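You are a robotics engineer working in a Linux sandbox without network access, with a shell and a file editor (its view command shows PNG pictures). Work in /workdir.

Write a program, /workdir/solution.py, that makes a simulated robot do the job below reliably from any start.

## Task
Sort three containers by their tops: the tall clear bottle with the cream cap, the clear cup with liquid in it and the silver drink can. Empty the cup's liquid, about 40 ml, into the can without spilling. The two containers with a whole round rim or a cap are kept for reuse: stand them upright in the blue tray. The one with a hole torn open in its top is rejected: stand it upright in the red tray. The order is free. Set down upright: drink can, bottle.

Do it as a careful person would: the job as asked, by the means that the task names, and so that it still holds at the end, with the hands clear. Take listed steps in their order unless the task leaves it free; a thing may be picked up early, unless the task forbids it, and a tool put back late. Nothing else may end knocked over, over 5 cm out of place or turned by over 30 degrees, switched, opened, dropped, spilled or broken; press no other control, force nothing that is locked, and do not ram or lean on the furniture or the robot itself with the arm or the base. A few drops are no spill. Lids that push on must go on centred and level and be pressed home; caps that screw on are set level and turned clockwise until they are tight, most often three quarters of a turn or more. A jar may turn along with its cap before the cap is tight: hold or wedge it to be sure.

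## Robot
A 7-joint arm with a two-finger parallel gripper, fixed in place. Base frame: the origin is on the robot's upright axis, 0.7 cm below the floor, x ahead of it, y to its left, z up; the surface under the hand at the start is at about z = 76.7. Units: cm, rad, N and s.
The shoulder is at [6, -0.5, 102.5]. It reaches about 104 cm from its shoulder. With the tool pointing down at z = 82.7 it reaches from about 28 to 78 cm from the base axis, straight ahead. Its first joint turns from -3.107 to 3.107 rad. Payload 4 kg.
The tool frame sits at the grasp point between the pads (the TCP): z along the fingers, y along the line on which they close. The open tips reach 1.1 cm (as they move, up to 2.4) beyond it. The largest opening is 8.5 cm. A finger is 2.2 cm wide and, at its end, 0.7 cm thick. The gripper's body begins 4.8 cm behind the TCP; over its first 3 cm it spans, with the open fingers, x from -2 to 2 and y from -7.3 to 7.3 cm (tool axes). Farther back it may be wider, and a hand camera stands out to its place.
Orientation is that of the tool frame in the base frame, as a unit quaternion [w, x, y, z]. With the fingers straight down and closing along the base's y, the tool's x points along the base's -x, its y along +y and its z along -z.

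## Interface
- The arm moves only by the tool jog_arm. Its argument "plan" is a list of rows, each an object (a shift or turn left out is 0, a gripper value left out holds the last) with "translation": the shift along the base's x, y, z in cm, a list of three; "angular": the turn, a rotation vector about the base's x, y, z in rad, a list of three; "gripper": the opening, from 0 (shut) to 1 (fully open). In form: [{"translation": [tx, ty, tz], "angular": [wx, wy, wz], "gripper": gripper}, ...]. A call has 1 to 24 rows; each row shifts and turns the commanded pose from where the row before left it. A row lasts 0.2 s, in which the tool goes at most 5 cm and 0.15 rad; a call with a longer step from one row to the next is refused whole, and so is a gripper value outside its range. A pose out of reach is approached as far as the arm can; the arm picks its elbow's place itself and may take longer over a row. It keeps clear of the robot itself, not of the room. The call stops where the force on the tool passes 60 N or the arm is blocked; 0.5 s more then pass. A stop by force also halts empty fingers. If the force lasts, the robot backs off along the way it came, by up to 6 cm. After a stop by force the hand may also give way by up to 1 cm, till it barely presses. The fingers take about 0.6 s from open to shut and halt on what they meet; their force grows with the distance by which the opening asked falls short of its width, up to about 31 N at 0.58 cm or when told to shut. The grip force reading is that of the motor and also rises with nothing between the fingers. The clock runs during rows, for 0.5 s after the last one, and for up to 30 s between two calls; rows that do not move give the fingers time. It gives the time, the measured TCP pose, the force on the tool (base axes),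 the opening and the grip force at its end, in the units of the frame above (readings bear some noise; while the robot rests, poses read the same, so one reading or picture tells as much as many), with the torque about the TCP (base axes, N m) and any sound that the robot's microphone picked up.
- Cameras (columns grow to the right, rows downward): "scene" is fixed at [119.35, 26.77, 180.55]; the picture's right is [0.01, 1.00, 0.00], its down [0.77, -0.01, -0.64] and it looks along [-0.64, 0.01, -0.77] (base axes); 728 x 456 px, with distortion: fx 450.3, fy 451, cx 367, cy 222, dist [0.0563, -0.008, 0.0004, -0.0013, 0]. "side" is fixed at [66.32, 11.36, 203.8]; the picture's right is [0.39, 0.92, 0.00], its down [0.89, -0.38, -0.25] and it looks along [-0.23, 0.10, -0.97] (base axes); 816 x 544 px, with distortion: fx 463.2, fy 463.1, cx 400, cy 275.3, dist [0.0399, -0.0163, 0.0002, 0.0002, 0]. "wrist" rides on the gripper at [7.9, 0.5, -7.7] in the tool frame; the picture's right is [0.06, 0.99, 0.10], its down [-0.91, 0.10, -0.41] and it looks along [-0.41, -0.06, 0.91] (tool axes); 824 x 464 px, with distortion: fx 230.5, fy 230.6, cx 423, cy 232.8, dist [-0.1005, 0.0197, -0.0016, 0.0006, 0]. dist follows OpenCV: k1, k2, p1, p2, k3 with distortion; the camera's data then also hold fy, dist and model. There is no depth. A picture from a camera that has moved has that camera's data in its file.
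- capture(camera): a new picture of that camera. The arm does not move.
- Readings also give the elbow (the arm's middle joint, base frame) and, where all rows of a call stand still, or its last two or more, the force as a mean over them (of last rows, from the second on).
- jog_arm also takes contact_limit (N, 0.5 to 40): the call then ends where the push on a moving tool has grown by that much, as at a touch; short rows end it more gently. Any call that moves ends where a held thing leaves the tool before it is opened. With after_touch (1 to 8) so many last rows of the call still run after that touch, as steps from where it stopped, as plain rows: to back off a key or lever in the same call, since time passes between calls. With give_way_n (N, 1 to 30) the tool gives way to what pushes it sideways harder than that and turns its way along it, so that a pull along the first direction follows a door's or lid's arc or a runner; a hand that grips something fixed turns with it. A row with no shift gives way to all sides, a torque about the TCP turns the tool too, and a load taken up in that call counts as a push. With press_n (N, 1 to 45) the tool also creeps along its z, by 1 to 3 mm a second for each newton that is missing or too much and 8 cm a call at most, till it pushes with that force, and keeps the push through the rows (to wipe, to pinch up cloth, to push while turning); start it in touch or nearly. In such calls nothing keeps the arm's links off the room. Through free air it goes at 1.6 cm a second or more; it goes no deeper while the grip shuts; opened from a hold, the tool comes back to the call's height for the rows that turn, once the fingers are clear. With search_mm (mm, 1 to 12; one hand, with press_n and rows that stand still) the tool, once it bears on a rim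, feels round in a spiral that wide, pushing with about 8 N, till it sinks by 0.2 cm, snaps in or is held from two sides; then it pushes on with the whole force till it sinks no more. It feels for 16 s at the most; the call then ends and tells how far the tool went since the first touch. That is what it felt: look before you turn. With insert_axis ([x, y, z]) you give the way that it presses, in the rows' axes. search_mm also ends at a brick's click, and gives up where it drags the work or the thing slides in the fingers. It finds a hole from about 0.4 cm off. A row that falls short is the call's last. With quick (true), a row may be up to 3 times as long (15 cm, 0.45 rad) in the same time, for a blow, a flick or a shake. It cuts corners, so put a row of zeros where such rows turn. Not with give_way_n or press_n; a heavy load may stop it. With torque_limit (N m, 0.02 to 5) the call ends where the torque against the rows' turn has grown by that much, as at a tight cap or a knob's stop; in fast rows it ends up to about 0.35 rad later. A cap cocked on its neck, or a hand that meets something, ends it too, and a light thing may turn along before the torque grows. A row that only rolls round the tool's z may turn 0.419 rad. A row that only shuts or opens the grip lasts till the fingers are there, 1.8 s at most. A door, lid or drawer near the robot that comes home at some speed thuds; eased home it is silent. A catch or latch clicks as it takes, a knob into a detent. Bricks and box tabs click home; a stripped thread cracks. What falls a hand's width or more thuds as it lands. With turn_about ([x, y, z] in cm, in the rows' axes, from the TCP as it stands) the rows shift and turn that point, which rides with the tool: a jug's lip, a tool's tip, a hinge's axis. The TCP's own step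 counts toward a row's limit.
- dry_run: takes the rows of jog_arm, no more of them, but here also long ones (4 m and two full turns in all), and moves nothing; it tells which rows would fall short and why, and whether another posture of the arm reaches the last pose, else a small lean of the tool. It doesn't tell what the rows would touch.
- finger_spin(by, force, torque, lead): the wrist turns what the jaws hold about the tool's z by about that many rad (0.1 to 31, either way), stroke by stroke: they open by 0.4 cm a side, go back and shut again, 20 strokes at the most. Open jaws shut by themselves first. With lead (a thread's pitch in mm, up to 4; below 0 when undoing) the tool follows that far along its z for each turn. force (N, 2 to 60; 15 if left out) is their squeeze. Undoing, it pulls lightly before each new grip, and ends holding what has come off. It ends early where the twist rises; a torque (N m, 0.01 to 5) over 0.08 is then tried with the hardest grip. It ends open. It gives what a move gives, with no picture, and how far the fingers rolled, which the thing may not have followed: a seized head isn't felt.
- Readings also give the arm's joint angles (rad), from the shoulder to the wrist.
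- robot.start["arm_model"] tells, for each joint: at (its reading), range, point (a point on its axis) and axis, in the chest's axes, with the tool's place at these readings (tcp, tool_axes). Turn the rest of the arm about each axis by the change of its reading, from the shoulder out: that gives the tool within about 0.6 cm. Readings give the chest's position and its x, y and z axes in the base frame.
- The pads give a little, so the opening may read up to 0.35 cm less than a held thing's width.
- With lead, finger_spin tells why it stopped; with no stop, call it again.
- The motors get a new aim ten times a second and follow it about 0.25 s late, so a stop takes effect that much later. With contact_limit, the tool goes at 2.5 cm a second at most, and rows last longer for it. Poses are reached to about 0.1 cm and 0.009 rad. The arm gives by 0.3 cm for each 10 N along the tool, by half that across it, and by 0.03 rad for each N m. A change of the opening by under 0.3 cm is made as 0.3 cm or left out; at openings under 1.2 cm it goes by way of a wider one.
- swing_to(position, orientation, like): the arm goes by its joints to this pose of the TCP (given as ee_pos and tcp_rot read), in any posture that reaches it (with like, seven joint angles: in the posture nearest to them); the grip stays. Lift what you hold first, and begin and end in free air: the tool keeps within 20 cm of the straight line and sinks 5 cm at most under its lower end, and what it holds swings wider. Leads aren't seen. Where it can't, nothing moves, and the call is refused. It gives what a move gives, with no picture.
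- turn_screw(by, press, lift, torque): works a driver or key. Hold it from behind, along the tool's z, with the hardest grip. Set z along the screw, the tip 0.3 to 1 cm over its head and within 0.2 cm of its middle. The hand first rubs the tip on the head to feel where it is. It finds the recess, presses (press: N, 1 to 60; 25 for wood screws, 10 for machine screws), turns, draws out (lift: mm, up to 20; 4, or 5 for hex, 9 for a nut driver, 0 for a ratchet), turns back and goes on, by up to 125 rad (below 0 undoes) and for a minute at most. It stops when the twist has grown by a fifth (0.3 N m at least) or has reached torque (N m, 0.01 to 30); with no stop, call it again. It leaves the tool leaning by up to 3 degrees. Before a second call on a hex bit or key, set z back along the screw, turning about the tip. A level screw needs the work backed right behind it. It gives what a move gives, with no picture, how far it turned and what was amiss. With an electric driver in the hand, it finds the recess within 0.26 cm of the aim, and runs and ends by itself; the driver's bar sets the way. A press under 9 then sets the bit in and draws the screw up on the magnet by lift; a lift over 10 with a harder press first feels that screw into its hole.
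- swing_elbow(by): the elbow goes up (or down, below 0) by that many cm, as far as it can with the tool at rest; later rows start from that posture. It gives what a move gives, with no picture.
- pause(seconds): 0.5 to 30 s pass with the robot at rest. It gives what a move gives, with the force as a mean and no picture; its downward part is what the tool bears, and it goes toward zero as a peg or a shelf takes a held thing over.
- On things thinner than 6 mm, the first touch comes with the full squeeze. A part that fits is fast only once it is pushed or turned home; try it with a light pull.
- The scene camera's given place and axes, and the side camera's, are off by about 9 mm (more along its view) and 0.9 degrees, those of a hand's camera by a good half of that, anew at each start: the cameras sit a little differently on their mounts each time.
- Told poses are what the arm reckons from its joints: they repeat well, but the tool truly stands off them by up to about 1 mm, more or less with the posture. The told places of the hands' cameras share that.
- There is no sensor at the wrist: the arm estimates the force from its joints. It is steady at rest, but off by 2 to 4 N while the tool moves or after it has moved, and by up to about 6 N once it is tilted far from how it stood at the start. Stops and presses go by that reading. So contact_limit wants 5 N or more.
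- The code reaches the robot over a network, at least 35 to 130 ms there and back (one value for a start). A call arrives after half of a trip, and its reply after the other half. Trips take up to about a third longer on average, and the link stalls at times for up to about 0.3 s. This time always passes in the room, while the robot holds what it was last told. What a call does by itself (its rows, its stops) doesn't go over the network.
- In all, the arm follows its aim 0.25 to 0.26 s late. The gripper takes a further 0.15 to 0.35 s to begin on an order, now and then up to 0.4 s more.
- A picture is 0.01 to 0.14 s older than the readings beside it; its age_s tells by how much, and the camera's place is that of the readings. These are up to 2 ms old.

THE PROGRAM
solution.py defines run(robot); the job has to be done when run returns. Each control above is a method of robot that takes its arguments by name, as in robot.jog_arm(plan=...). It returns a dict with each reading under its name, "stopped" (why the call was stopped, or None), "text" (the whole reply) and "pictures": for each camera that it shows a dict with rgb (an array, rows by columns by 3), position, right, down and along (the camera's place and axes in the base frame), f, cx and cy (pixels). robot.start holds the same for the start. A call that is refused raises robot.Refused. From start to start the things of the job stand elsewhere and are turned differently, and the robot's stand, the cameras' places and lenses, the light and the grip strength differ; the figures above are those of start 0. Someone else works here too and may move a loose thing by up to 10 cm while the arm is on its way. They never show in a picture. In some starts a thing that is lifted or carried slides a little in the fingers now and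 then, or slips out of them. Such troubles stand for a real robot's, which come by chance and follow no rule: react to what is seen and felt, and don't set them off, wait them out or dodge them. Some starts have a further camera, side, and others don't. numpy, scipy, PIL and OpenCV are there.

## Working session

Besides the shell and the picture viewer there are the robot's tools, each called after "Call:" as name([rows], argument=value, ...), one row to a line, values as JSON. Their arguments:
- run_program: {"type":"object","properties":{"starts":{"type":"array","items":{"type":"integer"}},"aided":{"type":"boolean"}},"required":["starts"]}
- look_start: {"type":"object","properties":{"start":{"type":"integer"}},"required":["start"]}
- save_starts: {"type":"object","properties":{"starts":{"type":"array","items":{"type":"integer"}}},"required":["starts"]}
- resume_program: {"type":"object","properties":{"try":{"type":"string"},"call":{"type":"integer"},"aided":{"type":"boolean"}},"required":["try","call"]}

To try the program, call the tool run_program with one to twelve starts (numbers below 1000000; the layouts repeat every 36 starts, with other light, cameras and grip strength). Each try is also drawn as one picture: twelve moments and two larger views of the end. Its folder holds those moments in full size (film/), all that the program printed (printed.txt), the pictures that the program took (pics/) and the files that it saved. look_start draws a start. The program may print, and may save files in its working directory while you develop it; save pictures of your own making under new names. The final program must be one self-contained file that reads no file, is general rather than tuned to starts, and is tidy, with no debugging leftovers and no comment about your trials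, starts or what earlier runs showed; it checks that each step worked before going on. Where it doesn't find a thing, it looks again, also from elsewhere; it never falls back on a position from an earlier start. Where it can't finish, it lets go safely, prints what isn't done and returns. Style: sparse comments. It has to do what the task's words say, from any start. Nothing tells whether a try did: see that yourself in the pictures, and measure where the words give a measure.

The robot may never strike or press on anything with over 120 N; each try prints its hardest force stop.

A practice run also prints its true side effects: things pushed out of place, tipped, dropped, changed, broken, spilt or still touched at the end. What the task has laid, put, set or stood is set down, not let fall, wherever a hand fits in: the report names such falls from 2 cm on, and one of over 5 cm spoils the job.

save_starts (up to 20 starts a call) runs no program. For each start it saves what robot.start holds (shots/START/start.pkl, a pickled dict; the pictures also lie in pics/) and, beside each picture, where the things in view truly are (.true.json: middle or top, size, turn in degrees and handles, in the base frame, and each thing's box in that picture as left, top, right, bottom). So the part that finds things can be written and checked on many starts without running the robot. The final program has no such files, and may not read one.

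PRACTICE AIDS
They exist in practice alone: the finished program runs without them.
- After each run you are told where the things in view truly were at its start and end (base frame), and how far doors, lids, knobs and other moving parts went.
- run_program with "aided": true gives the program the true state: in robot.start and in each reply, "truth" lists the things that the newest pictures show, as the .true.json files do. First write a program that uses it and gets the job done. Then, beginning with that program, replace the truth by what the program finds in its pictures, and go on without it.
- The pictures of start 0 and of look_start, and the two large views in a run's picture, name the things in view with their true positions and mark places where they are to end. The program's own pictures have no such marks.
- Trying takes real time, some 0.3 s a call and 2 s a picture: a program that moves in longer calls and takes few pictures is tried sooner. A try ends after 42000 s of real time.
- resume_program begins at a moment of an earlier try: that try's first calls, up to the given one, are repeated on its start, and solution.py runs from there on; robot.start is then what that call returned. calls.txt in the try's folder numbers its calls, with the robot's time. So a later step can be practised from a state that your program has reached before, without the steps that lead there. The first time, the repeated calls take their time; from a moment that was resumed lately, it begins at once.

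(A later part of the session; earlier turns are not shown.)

```bash
cd /workdir && cmp solution.py final_v74.py && echo same && wc -l solution.py && ls runs | tail -8
```

```text
same
1272 solution.py
073_start800096
073_start821896
074_start465489
074_start526565
074_start598281
074_start655719
074_start816219
074_start989836
```

View /workdir/runs/074_start816219/film.png

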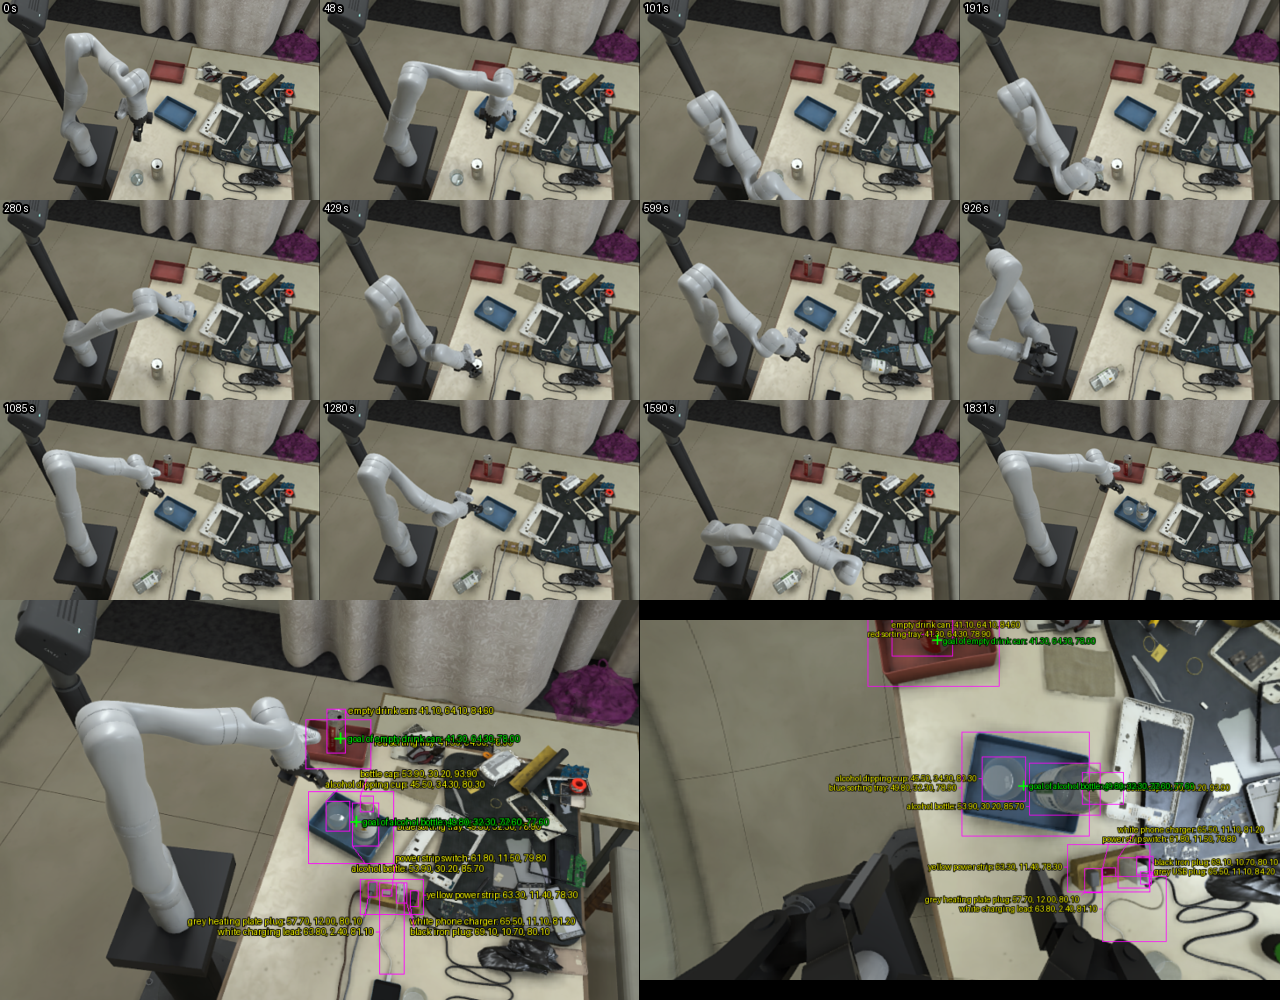

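Call:
run_program(starts=[387470,580812,531270,967546,403455,235699])

```text
start 387470: the program ran to its end; ended at 631 s after 331 calls; force stops 0; side effects: none; picture: runs/075_start387470/film.png
truly, at the start (base frame, cm): alcohol dipping cup middle [34.5, -13.5, 79.9], turned 73.0 degrees; empty drink can middle [36.3, 7.8, 84.2], turned 103.0 degrees; blue sorting tray middle [37.8, 21.2, 78.9], turned -103.0 degrees; red sorting tray middle [41.6, 43.7, 78.9], turned 5.0 degrees; alcohol bottle middle [85.5, 8.7, 86.5], turned -162.0 degrees
truly, at the end (base frame, cm): alcohol dipping cup middle [42.2, 20.3, 80.3], turned 146.0 degrees; empty drink can middle [41.5, 43.6, 84.6], turned 178.0 degrees; blue sorting tray middle [37.8, 21.3, 78.9], turned -103.0 degrees; red sorting tray middle [41.6, 43.7, 78.9], turned 5.0 degrees; alcohol bottle middle [33.4, 22.1, 85.7], turned -99.0 degrees; bottle cap middle [33.4, 22.1, 93.9], turned -99.0 degrees; grey heating plate plug middle [54.2, 11.7, 80.0], turned -6.0 degrees; grey USB plug middle [62.0, 10.9, 84.1], turned -6.0 degrees; power strip switch middle [58.3, 11.2, 79.8], turned to -11.0 degrees (shut -11.0, open 11.0); white phone charger middle [62.0, 10.9, 81.1], turned -6.0 degrees; yellow power strip middle [59.8, 11.1, 78.3], turned -6.0 degrees; white charging lead middle [60.0, 2.3, 81.0]; black iron plug middle [65.5, 10.5, 80.0], turned -6.0 degrees; grey heating plate cord middle [51.9, -14.6, 77.6]; white charging plug middle [59.8, -11.0, 77.3], turned 81.0 degrees
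truly, parts that move: power strip switch turns from -11 (shut) to 11 (open) degrees: -11 at the start, -11 to -11 on the way, -11 at the end; heating plate switch turns from -11 (shut) to 11 (open) degrees: -11 at the start, -11 to -11 on the way, -11 at the end; pliers handle turns from 0 (shut) to 32 (open) degrees: -0 at the start, -0 to -0 on the way, -0 at the end; tweezer leaf turns from 0 (shut) to 4 (open) degrees: -0 at the start, -0 to -0 on the way, -0 at the end; soldering iron switch turns from -11 (shut) to 11 (open) degrees: -11 at the start, -11 to -11 on the way, -11 at the end; parts scale tare button slides from 0 (shut) to 2 (open) mm: -0 at the start, -0 to -0 on the way, -0 at the end

start 580812: the program ran to its end; ended at 588 s after 323 calls; force stops 0; side effects: none; picture: runs/075_start580812/film.png
truly, at the start (base frame, cm): alcohol dipping cup middle [2.4, -24.3, 78.5], turned 149.0 degrees; empty drink can middle [8.1, -35.5, 82.8], turned -20.0 degrees; blue sorting tray middle [32.7, -30.6, 77.5], turned -17.0 degrees; red sorting tray middle [56.7, -38.5, 77.5], turned 130.0 degrees; alcohol bottle middle [15.2, -83.8, 85.1], turned 111.0 degrees; grey heating plate plug middle [16.7, -52.4, 78.6], turned -93.0 degrees; grey USB plug middle [16.3, -60.2, 82.8], turned -93.0 degrees; power strip switch middle [16.5, -56.5, 78.4], turned to -11.0 degrees (shut -11.0, open 11.0); white phone charger middle [16.3, -60.2, 79.7], turned -93.0 degrees; yellow power strip middle [16.4, -58.0, 76.9], turned -93.0 degrees; white charging lead middle [7.6, -58.6, 79.6]; black iron plug middle [16.1, -63.8, 78.6], turned -93.0 degrees
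truly, at the end (base frame, cm): alcohol dipping cup middle [31.2, -34.9, 78.9], turned 174.0 degrees; empty drink can middle [56.8, -38.5, 83.2], turned 16.0 degrees; blue sorting tray middle [32.7, -30.6, 77.5], turned -17.0 degrees; red sorting tray middle [56.7, -38.5, 77.5], turned 130.0 degrees; alcohol bottle middle [33.7, -26.3, 84.3], turned -169.0 degrees; bottle cap middle [33.7, -26.3, 92.5], turned -169.0 degrees; grey heating plate plug middle [16.7, -52.4, 78.6], turned -93.0 degrees; power strip switch middle [16.5, -56.5, 78.4], turned to -11.0 degrees (shut -11.0, open 11.0); grey USB plug middle [16.3, -60.2, 82.8], turned -93.0 degrees; white phone charger middle [16.3, -60.2, 79.7], turned -93.0 degrees; yellow power strip middle [16.4, -58.0, 76.9], turned -93.0 degrees; white charging lead middle [7.6, -58.6, 79.6]; black iron plug middle [16.1, -63.8, 78.6], turned -93.0 degrees
truly, parts that move: power strip switch turns from -11 (shut) to 11 (open) degrees: -11 at the start, -11 to -11 on the way, -11 at the end; pliers handle turns from 0 (shut) to 32 (open) degrees: -0 at the start, -0 to -0 on the way, -0 at the end; tweezer leaf turns from 0 (shut) to 4 (open) degrees: -0 at the start, -0 to -0 on the way, -0 at the end

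start 531270: the program ran to its end; ended at 619 s after 325 calls; force stops 0; side effects: none; picture: runs/075_start531270/film.png
truly, at the start (base frame, cm): alcohol dipping cup middle [33.0, -8.3, 78.5], turned 37.0 degrees; empty drink can middle [27.5, 9.7, 82.7], turned 157.0 degrees; blue sorting tray middle [40.1, 28.7, 77.4], turned -115.0 degrees; red sorting tray middle [33.0, 56.0, 77.4], turned 125.0 degrees; alcohol bottle middle [86.2, 12.7, 85.0], turned -160.0 degrees
truly, at the end (base frame, cm): alcohol dipping cup middle [44.5, 26.9, 78.9], turned 130.0 degrees; empty drink can middle [33.0, 55.9, 83.1], turned -127.0 degrees; blue sorting tray middle [40.1, 28.7, 77.4], turned -115.0 degrees; red sorting tray middle [33.0, 56.0, 77.4], turned 125.0 degrees; alcohol bottle middle [36.0, 30.5, 84.2], turned -103.0 degrees; bottle cap middle [36.0, 30.5, 92.5], turned -103.0 degrees; grey heating plate plug middle [54.9, 14.6, 78.6], turned -4.0 degrees; grey USB plug middle [62.6, 14.1, 82.7], turned -4.0 degrees; power strip switch middle [58.9, 14.3, 78.3], turned to -11.0 degrees (shut -11.0, open 11.0); white phone charger middle [62.6, 14.1, 79.7], turned -4.0 degrees; yellow power strip middle [60.4, 14.2, 76.8], turned -4.0 degrees; white charging lead middle [60.3, 5.2, 79.5]; black iron plug middle [66.2, 13.8, 78.6], turned -4.0 degrees; grey heating plate cord middle [53.5, -11.8, 76.2]; white tablet frame middle [72.4, 33.6, 76.9], turned -67.0 degrees; white charging plug middle [61.3, -7.8, 75.8], turned 83.0 degrees
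truly, parts that move: heating plate switch turns from -11 (shut) to 11 (open) degrees: -11 at the start, -11 to -11 on the way, -11 at the end; power strip switch turns from -11 (shut) to 11 (open) degrees: -11 at the start, -11 to -11 on the way, -11 at the end; pliers handle turns from 0 (shut) to 32 (open) degrees: -0 at the start, -0 to -0 on the way, -0 at the end; tweezer leaf turns from 0 (shut) to 4 (open) degrees: -0 at the start, -0 to -0 on the way, -0 at the end; soldering iron switch turns from -11 (shut) to 11 (open) degrees: -11 at the start, -11 to -11 on the way, -11 at the end

start 967546: the program ran to its end; ended at 594 s after 323 calls; force stops 0; side effects: none; picture: runs/075_start967546/film.png
truly, at the start (base frame, cm): alcohol dipping cup middle [24.5, 4.6, 79.2], turned 32.0 degrees; empty drink can middle [37.4, 9.2, 83.5], turned -1.0 degrees; blue sorting tray middle [27.7, 29.5, 78.2], turned -137.0 degrees; red sorting tray middle [32.1, 61.6, 78.2], turned -173.0 degrees; alcohol bottle middle [83.1, 18.0, 85.8], turned -155.0 degrees; grey heating plate plug middle [51.7, 17.4, 79.3], turned 1.0 degrees; grey USB plug middle [59.5, 17.5, 83.4], turned 1.0 degrees; white charging lead middle [58.5, 8.7, 80.3]; power strip switch middle [55.8, 17.4, 79.1], turned to -11.0 degrees (shut -11.0, open 11.0); white phone charger middle [59.5, 17.5, 80.4], turned 1.0 degrees; yellow power strip middle [57.3, 17.4, 77.6], turned 1.0 degrees; grey heating plate cord middle [52.4, -9.0, 76.9]; black iron plug middle [63.1, 17.5, 79.3], turned 1.0 degrees
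truly, at the end (base frame, cm): alcohol dipping cup middle [24.5, 32.7, 79.6], turned 38.0 degrees; empty drink can middle [32.0, 61.8, 83.9], turned 27.0 degrees; blue sorting tray middle [27.7, 29.5, 78.2], turned -137.0 degrees; red sorting tray middle [32.1, 61.6, 78.2], turned -173.0 degrees; alcohol bottle middle [30.8, 26.0, 85.0], turned -92.0 degrees; bottle cap middle [30.8, 26.0, 93.2], turned -91.0 degrees; grey heating plate plug middle [51.7, 17.4, 79.3], turned 1.0 degrees; power strip switch middle [55.8, 17.4, 79.1], turned to -11.0 degrees (shut -11.0, open 11.0); grey USB plug middle [59.5, 17.5, 83.4], turned 1.0 degrees; white phone charger middle [59.5, 17.5, 80.4], turned 1.0 degrees; yellow power strip middle [57.3, 17.4, 77.6], turned 1.0 degrees
truly, parts that move: power strip switch turns from -11 (shut) to 11 (open) degrees: -11 at the start, -11 to -11 on the way, -11 at the end; heating plate switch turns from -11 (shut) to 11 (open) degrees: -11 at the start, -11 to -11 on the way, -11 at the end; pliers handle turns from 0 (shut) to 32 (open) degrees: -0 at the start, -0 to -0 on the way, -0 at the end; tweezer leaf turns from 0 (shut) to 4 (open) degrees: -0 at the start, -0 to -0 on the way, -0 at the end; soldering iron switch turns from -11 (shut) to 11 (open) degrees: -11 at the start, -11 to -11 on the way, -11 at the end; parts scale tare button slides from 0 (shut) to 2 (open) mm: -0 at the start, -0 to -0 on the way, -0 at the end

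start 403455: the program ran to its end; ended at 607 s after 332 calls; force stops 0; side effects: none; picture: runs/075_start403455/film.png
truly, at the start (base frame, cm): alcohol dipping cup middle [41.6, 1.2, 79.2], turned 148.0 degrees; empty drink can middle [42.7, 9.9, 83.5], turned 122.0 degrees; blue sorting tray middle [41.0, 29.6, 78.2], turned 96.0 degrees; red sorting tray middle [27.8, 50.7, 78.2], turned 8.0 degrees; alcohol bottle middle [83.4, 15.2, 85.8], turned -155.0 degrees; grey heating plate plug middle [51.9, 14.3, 79.4], turned 1.0 degrees; grey USB plug middle [59.7, 14.5, 83.5], turned 1.0 degrees; power strip switch middle [56.0, 14.4, 79.1], turned to -11.0 degrees (shut -11.0, open 11.0); white phone charger middle [59.7, 14.5, 80.5], turned 1.0 degrees
truly, at the end (base frame, cm): alcohol dipping cup middle [45.5, 30.3, 79.6], turned 85.0 degrees; empty drink can middle [27.7, 51.0, 83.9], turned -156.0 degrees; blue sorting tray middle [41.0, 29.6, 78.2], turned 96.0 degrees; red sorting tray middle [27.8, 50.7, 78.2], turned 8.0 degrees; alcohol bottle middle [36.2, 29.2, 85.0], turned -102.0 degrees; bottle cap middle [36.2, 29.2, 93.2], turned -102.0 degrees; grey heating plate plug middle [51.9, 14.3, 79.4], turned 1.0 degrees; grey USB plug middle [59.7, 14.5, 83.5], turned 1.0 degrees; power strip switch middle [56.0, 14.4, 79.1], turned to -11.0 degrees (shut -11.0, open 11.0); white phone charger middle [59.7, 14.5, 80.5], turned 1.0 degrees; yellow power strip middle [57.5, 14.4, 77.6], turned 1.0 degrees; black iron plug middle [63.3, 14.5, 79.4], turned 1.0 degrees; white charging lead middle [58.8, 5.7, 80.3]; white tablet frame middle [69.6, 34.7, 77.7], turned -102.0 degrees; dark green phone board middle [72.1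, 14.4, 77.5], turned -89.0 degrees; beige rag middle [56.8, 54.9, 76.3], its own corners [[50.1, 61.2, 76.3], [48.8, 51.4, 76.3], [63.5, 48.9, 76.3], [64.7, 58.6, 76.3]], 100% lying open
truly, parts that move: power strip switch turns from -11 (shut) to 11 (open) degrees: -11 at the start, -11 to -11 on the way, -11 at the end; heating plate switch turns from -11 (shut) to 11 (open) degrees: -11 at the start, -11 to -11 on the way, -11 at the end; pliers handle turns from 0 (shut) to 32 (open) degrees: 0 at the start, 0 to 0 on the way, 0 at the end; tweezer leaf turns from 0 (shut) to 4 (open) degrees: -0 at the start, -0 to -0 on the way, -0 at the end; soldering iron switch turns from -11 (shut) to 11 (open) degrees: -11 at the start, -11 to -11 on the way, -11 at the end

start 235699: the program ran to its end; ended at 682 s after 377 calls; force stops 0; side effects: none; picture: runs/075_start235699/film.png
truly, at the start (base frame, cm): alcohol dipping cup middle [35.1, -18.7, 78.7], turned -179.0 degrees; empty drink can middle [26.9, -0.8, 82.9], turned -108.0 degrees; blue sorting tray middle [36.8, 39.3, 77.6], turned 10.0 degrees; red sorting tray middle [33.2, 66.9, 77.6], turned -99.0 degrees; alcohol bottle middle [83.9, 13.3, 85.2], turned -159.0 degrees
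truly, at the end (base frame, cm): alcohol dipping cup middle [37.6, 34.8, 79.1], turned -124.0 degrees; empty drink can middle [33.3, 66.9, 83.3], turned -83.0 degrees; blue sorting tray middle [36.8, 39.3, 77.6], turned 10.0 degrees; red sorting tray middle [33.2, 66.9, 77.6], turned -99.0 degrees; alcohol bottle middle [36.1, 43.8, 84.4], turned -94.0 degrees; bottle cap middle [36.1, 43.8, 92.7], turned -94.0 degrees; grey heating plate plug middle [52.6, 14.9, 78.8], turned -3.0 degrees; power strip switch middle [56.7, 14.7, 78.5], turned to -11.0 degrees (shut -11.0, open 11.0); grey USB plug middle [60.4, 14.5, 82.9], turned -3.0 degrees; white phone charger middle [60.4, 14.5, 79.9], turned -3.0 degrees; yellow power strip middle [58.2, 14.6, 77.0], turned -3.0 degrees; white charging lead middle [59.3, 5.9, 79.8]; black iron plug middle [63.9, 14.3, 78.8], turned -3.0 degrees
truly, parts that move: power strip switch turns from -11 (shut) to 11 (open) degrees: -11 at the start, -11 to -11 on the way, -11 at the end; heating plate switch turns from -11 (shut) to 11 (open) degrees: -11 at the start, -11 to -11 on the way, -11 at the end; pliers handle turns from 0 (shut) to 32 (open) degrees: -0 at the start, -0 to -0 on the way, -0 at the end; tweezer leaf turns from 0 (shut) to 4 (open) degrees: -0 at the start, -0 to -0 on the way, -0 at the end; soldering iron switch turns from -11 (shut) to 11 (open) degrees: -11 at the start, -11 to -11 on the way, -11 at the end; parts scale tare button slides from 0 (shut) to 2 (open) mm: -0 at the start, -0 to -0 on the way, -0 at the end
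Trouble: the arm was stopped on its way.
```

```bash
cd /workdir && for d in runs/074_* runs/075_*; do echo "== $d: $(cat $d/printed.txt | tr '\n' '|' | cut -c1-400)"; done; cat spat.py; python3 spat.py 075; grep -n -i "stop" runs/075_start235699/calls.txt | cut -c1-200 | head
```

```text
== runs/074_start465489: 
== runs/074_start526565: 
== runs/074_start598281: 
== runs/074_start655719: 
== runs/074_start816219: Trouble: the bottle slipped out of the fingers.|Trouble: the bottle is no longer where it stood.|Trouble: the bottle slipped out of the fingers.|Trouble: the bottle is no longer where it stood.|Trouble: the bottle is no longer where it stood.|Trouble: the bottle was not found, standing or lying.|
== runs/074_start989836: 
== runs/075_start235699: Trouble: the arm was stopped on its way.|
== runs/075_start387470: 
== runs/075_start403455: 
== runs/075_start531270: 
== runs/075_start580812: 
== runs/075_start967546: 
import glob,cv2,json,sys,numpy as np
out=[]
for d in sorted(sum([glob.glob('runs/'+a+'*') for a in sys.argv[1:]],[])):
    P=sorted(glob.glob(d+'/pics/*_wrist.png'));n=[int(p.split('/')[-1][:3]) for p in P]
    k=int(np.argmax(np.diff(n)))
    im=cv2.imread(P[k-1]);h,w=im.shape[:2]
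    im=cv2.resize(im[:int(h*.8),w//2-int(h*.4):w//2+int(h*.4)],(320,320),interpolation=cv2.INTER_AREA)
    cv2.putText(im,d.split('start')[1],(2,14),0,.5,(0,255,255),1);out.append(im)
out+=[out[0]*0]*(-len(out)%5)
cv2.imwrite('spat.png',np.vstack([np.hstack(out[k:k+5]) for k in range(0,len(out),5)]))
```

View /workdir/runs/075_start235699/film.png

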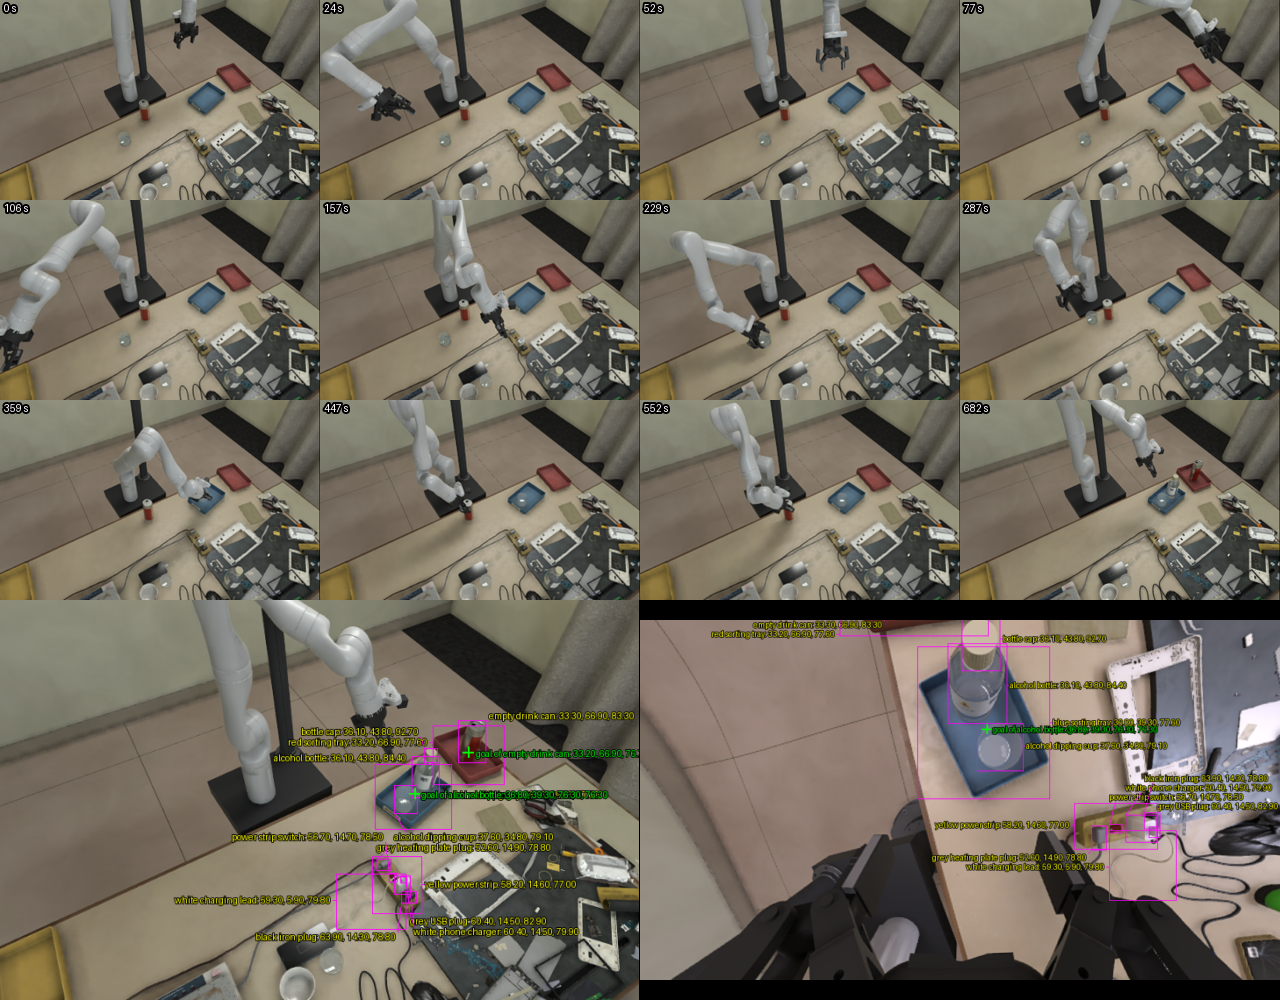

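View /workdir/spat.png

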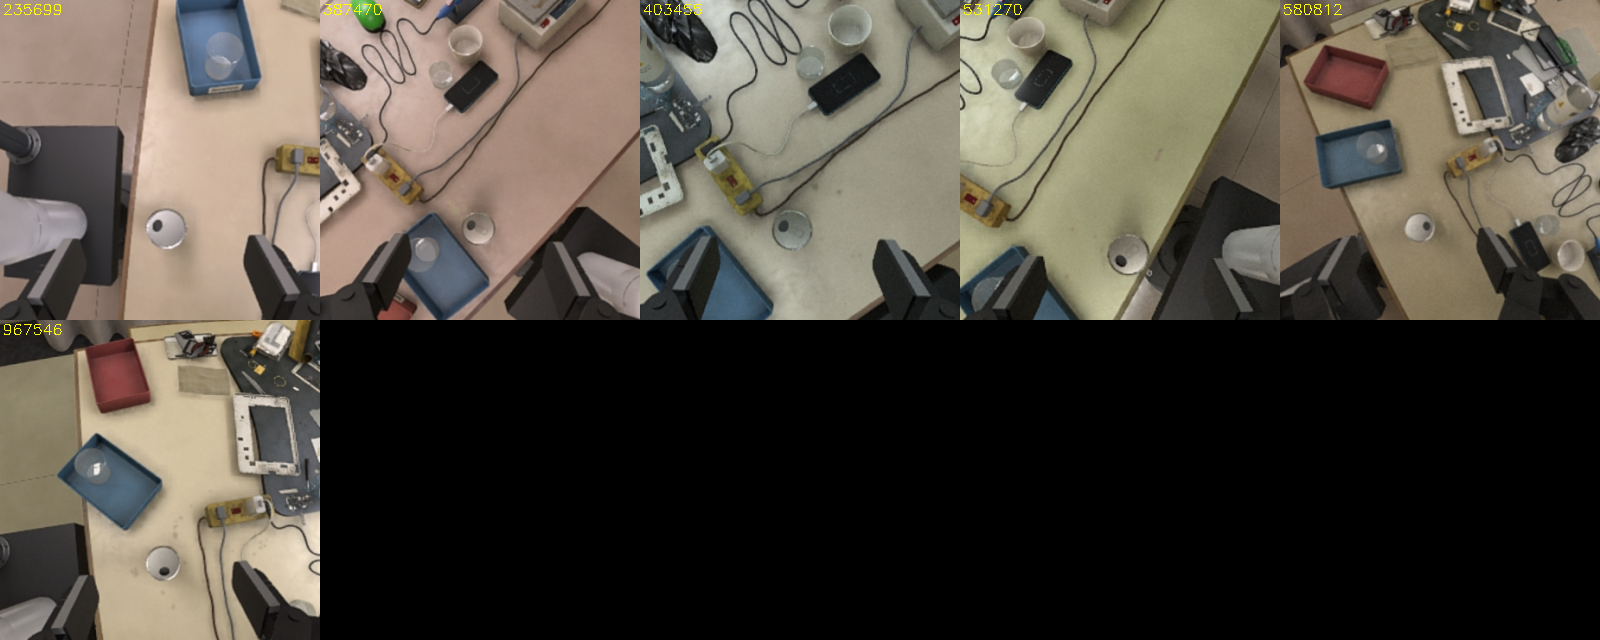

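```bash
cd /workdir && ls runs/075_start235699 runs/075_start235699/film; awk 'NR>=225 && NR<=310' runs/075_start235699/calls.txt | cut -c1-150; grep -n "stopped on its way" -B28 -A6 solution.py | cut -c1-130
```

```text
runs/075_start235699:
calls.txt
film
film.png
pics
printed.txt
solution.py

runs/075_start235699/film:
00_0s.png
01_24s.png
02_52s.png
03_77s.png
04_106s.png
05_157s.png
06_229s.png
07_287s.png
08_359s.png
09_447s.png
10_552s.png
11_682s.png
225 455.9 s pause
226 457.0 s pause
227 458.4 s jog_arm
228 459.4 s jog_arm
229 460.7 s jog_arm
230 461.8 s pause
231 462.9 s pause
232 464.4 s jog_arm
233 465.4 s jog_arm
234 466.8 s jog_arm
235 467.9 s pause
236 468.9 s pause
237 470.3 s jog_arm
238 471.3 s jog_arm
239 472.6 s jog_arm
240 473.7 s pause
241 474.8 s pause
242 476.3 s jog_arm
243 477.3 s jog_arm
244 478.9 s jog_arm
245 480.0 s pause
246 481.0 s pause
247 482.4 s jog_arm
248 483.4 s jog_arm
249 484.9 s jog_arm
250 486.0 s pause
251 487.1 s pause
252 488.4 s jog_arm
253 489.4 s jog_arm
254 490.8 s jog_arm
255 491.9 s pause
256 492.9 s pause
257 494.5 s jog_arm
258 495.5 s jog_arm
259 496.8 s jog_arm
260 497.9 s pause
261 499.0 s pause
262 500.6 s jog_arm
263 502.7 s jog_arm
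264 504.3 s jog_arm
265 505.4 s pause
266 506.4 s pause
267 508.0 s jog_arm
268 509.0 s jog_arm
269 510.6 s jog_arm
270 511.6 s pause
271 512.7 s pause
272 514.1 s jog_arm
273 515.0 s jog_arm
274 516.4 s jog_arm
275 517.5 s pause
276 518.5 s pause
277 519.9 s jog_arm
278 520.9 s jog_arm
279 522.5 s jog_arm
280 523.5 s pause
281 524.6 s pause
282 526.0 s jog_arm
283 526.9 s jog_arm
284 528.3 s jog_arm
285 529.4 s pause
286 530.4 s pause
287 532.0 s jog_arm
288 533.0 s jog_arm
289 534.5 s jog_arm
290 535.6 s pause
291 536.7 s pause
292 538.3 s jog_arm
293 539.2 s jog_arm
294 540.8 s jog_arm
295 541.9 s pause
296 542.9 s pause
297 544.5 s jog_arm
298 545.5 s jog_arm
299 547.0 s jog_arm
300 548.1 s pause
301 549.2 s pause
302 550.8 s jog_arm
303 551.7 s jog_arm
304 553.3 s jog_arm
305 554.4 s pause
306 555.4 s pause
307 557.0 s jog_arm
308 559.0 s jog_arm
309 560.5 s jog_arm
310 561.6 s pause
845-        thing, self.held, self.pitch = self.held, None, None
846-        thing.top = np.r_[self.arm.p[:2], thing.top[2]]
847-        raise Trouble(f"the {thing.name} slipped out of the fingers")
848-
849-    def check_hold(self):
850-        """Trouble if the fingers are empty; a light hold that has gone slack is tightened, once."""
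851-        arm = self.arm
852-        if self.held is None:
853-            return
854-        if self.opening is None:
855-            if arm.squeeze < 2 and arm.feel() < 1:
856-                self.lose_hold()
857-        elif arm.squeeze < 0.7 and arm.feel() < 0.45:
858-            arm.grip(self.opening - 0.3)
859-            self.opening = None
860-            self.check_hold()
861-            self.see_seat(self.look())
862-
863-    def go(self, move, *args, **options):
864-        """Make a move, and take it up again where it ended only because the load shifted."""
865-        for _ in range(3):
866-            there = move(*args, **options)
867-            slipped = self.arm.slipped
868-            self.check_hold()
869-            if there:
870-                return
871-            if not slipped:
872-                break
873:        raise Trouble("the arm was stopped on its way")
874-
875-    def enter(self, choices, *later):
876-        """Go to the best station among `choices`, with an eye to the stations that follow."""
877-        arm, laden = self.arm, self.pitch is not None
878-        for _ in range(10):
879-            ranked = rank(arm.joints, [choices, *later], laden) or rank(arm.joints, [choices], laden)
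```

```bash
cd /workdir && awk 'NR<=224 || NR>=311 {printf "%s:%s:%s ", $1,$2,substr($4,1,3)} END{print ""}' runs/075_start235699/calls.txt | fold -w 220; ls runs/075_start235699/pics | grep png | tr '\n' ' '
```

```text
1:1.1:pau 2:1.2:cap 3:5.8:swi 4:10.3:swi 5:11.4:pau 6:11.5:cap 7:14.1:swi 8:16.9:swi 9:18.0:pau 10:18.0:cap 11:23.9:swi 12:29.3:swi 13:30.4:pau 14:30.5:cap 15:39.1:swi 16:40.2:pau 17:40.2:cap 18:46.0:swi 19:47.0:pau 20:4
7.1:cap 21:51.8:swi 22:52.9:pau 23:52.9:cap 24:56.8:swi 25:57.8:pau 26:57.9:cap 27:63.4:swi 28:66.3:swi 29:69.2:swi 30:70.2:pau 31:70.3:cap 32:73.4:swi 33:76.6:swi 34:77.7:pau 35:77.8:cap 36:81.2:swi 37:84.6:swi 38:85.7:
pau 39:85.7:cap 40:88.7:swi 41:91.7:swi 42:92.8:pau 43:92.8:cap 44:95.8:swi 45:98.8:swi 46:99.9:pau 47:100.0:cap 48:103.2:swi 49:106.4:swi 50:107.5:pau 51:107.5:cap 52:110.8:swi 53:114.0:swi 54:115.1:pau 55:115.2:cap 56:
135.8:swi 57:138.7:swi 58:138.8:dry 59:139.9:pau 60:139.9:cap 61:143.1:jog 62:144.2:pau 63:144.2:cap 64:156.8:swi 65:160.0:swi 66:160.1:dry 67:161.1:pau 68:161.2:cap 69:164.0:jog 70:165.1:pau 71:165.2:cap 72:195.2:swi 73
:195.3:dry 74:196.3:pau 75:196.4:cap 76:199.2:jog 77:200.3:pau 78:200.3:cap 79:215.8:swi 80:215.9:dry 81:216.9:pau 82:217.0:cap 83:224.2:jog 84:225.3:pau 85:225.4:cap 86:228.7:jog 87:230.1:jog 88:232.3:jog 89:234.0:jog 9
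0:237.6:jog 91:239.6:swi 92:239.7:dry 93:240.7:pau 94:240.8:cap 95:245.0:jog 96:246.1:pau 97:246.2:cap 98:248.2:jog 99:249.3:jog 100:250.3:jog 101:256.4:jog 102:257.4:jog 103:259.0:jog 104:260.6:jog 105:264.1:jog 106:265
.3:jog 107:266.7:jog 108:271.0:swi 109:272.1:swi 110:273.4:swi 111:276.1:swi 112:276.2:dry 113:277.2:pau 114:277.3:cap 115:278.3:jog 116:279.5:jog 117:280.9:jog 118:282.8:swi 119:282.8:dry 120:283.9:pau 121:284.0:cap 122
:287.2:jog 123:288.3:pau 124:288.4:cap 125:292.4:swi 126:294.6:swi 127:294.6:dry 128:295.7:pau 129:295.8:cap 130:303.0:jog 131:304.1:pau 132:304.1:cap 133:307.5:jog 134:309.0:jog 135:310.8:jog 136:312.6:jog 137:316.1:jog
 138:317.5:swi 139:317.6:dry 140:318.7:pau 141:318.7:cap 142:323.4:jog 143:324.4:pau 144:324.5:cap 145:326.5:jog 146:330.4:jog 147:333.0:pau 148:337.9:jog 149:340.5:jog 150:341.6:pau 151:341.6:cap 152:346.6:swi 153:346.7
:dry 154:347.8:pau 155:347.8:cap 156:351.3:jog 157:358.6:jog 158:362.6:jog 159:364.0:jog 160:365.6:jog 161:369.5:jog 162:370.6:pau 163:370.7:cap 164:374.6:swi 165:374.6:dry 166:375.7:pau 167:375.8:cap 168:382.7:jog 169:3
83.8:pau 170:383.8:cap 171:387.5:jog 172:389.0:jog 173:390.6:jog 174:392.2:jog 175:393.2:pau 176:394.3:pau 177:395.9:jog 178:396.9:jog 179:398.4:jog 180:399.5:pau 181:400.6:pau 182:401.9:jog 183:402.9:jog 184:404.3:jog 1
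85:405.3:pau 186:406.4:pau 187:407.8:jog 188:408.8:jog 189:410.3:jog 190:411.4:pau 191:412.5:pau 192:414.0:jog 193:415.0:jog 194:416.4:jog 195:417.4:pau 196:418.5:pau 197:420.1:jog 198:421.1:jog 199:422.4:jog 200:423.5:p
au 201:424.6:pau 202:426.1:jog 203:427.1:jog 204:428.5:jog 205:429.5:pau 206:430.6:pau 207:432.2:jog 208:433.1:jog 209:434.7:jog 210:435.8:pau 211:436.9:pau 212:438.4:jog 213:439.4:jog 214:441.0:jog 215:442.0:pau 216:443
.1:pau 217:445.1:jog 218:447.2:jog 219:448.8:jog 220:449.9:pau 221:451.0:pau 222:452.5:jog 223:453.5:jog 224:454.9:jog 311:562.7:pau 312:564.3:jog 313:565.2:jog 314:566.6:jog 315:567.7:pau 316:568.7:pau 317:570.5:jog 318
:574.1:jog 319:577.2:swi 320:580.2:swi 321:580.3:dry 322:581.4:pau 323:581.5:cap 324:585.2:jog 325:593.2:jog 326:598.6:jog 327:600.1:jog 328:602.1:jog 329:605.2:jog 330:606.3:pau 331:606.4:cap 332:610.4:swi 333:610.4:dry
 334:611.5:pau 335:611.6:cap 336:616.9:jog 337:618.0:pau 338:618.1:cap 339:621.0:jog 340:622.8:jog 341:624.4:jog 342:626.2:jog 343:628.9:jog 344:632.4:swi 345:632.5:dry 346:633.6:pau 347:633.6:cap 348:637.3:jog 349:642.9
:jog 350:646.9:jog 351:648.5:jog 352:650.2:jog 353:652.4:jog 354:653.5:pau 355:653.5:cap 356:656.0:swi 357:656.1:dry 358:657.1:pau 359:657.2:cap 360:660.0:jog 361:661.1:pau 362:661.1:cap 363:665.2:swi 364:665.3:dry 365:6
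66.3:pau 366:666.4:cap 367:669.0:jog 368:670.0:pau 369:670.1:cap 370:673.9:swi 371:674.0:dry 372:675.1:pau 373:675.1:cap 374:677.9:jog 375:679.0:pau 376:679.1:cap 377:681.9:jog 
000_scene.png 000_side.png 000_wrist.png 002_wrist.png 008_wrist.png 013_wrist.png 019_wrist.png 023_wrist.png 027_wrist.png 031_wrist.png 035_wrist.png 042_wrist.png 047_wrist.png 052_wrist.png 057_wrist.png 062_wrist.png 067_wrist.png 072_wrist.png 078_wrist.png 082_wrist.png 088_wrist.png 091_wrist.png 097_wrist.png 100_wrist.png 105_wrist.png 108_wrist.png 118_wrist.png 122_wrist.png 141_wrist.png 148_wrist.png 152_wrist.png 157_wrist.png 161_wrist.png 170_wrist.png 174_wrist.png 182_wrist.png 186_wrist.png 195_wrist.png 199_wrist.png 203_wrist.png 364_wrist.png 372_wrist.png 376_wrist.png 380_wrist.png 389_wrist.png 398_wrist.png 402_wrist.png 405_wrist.png 409_wrist.png 412_wrist.png 416_wrist.png 419_wrist.png 
```

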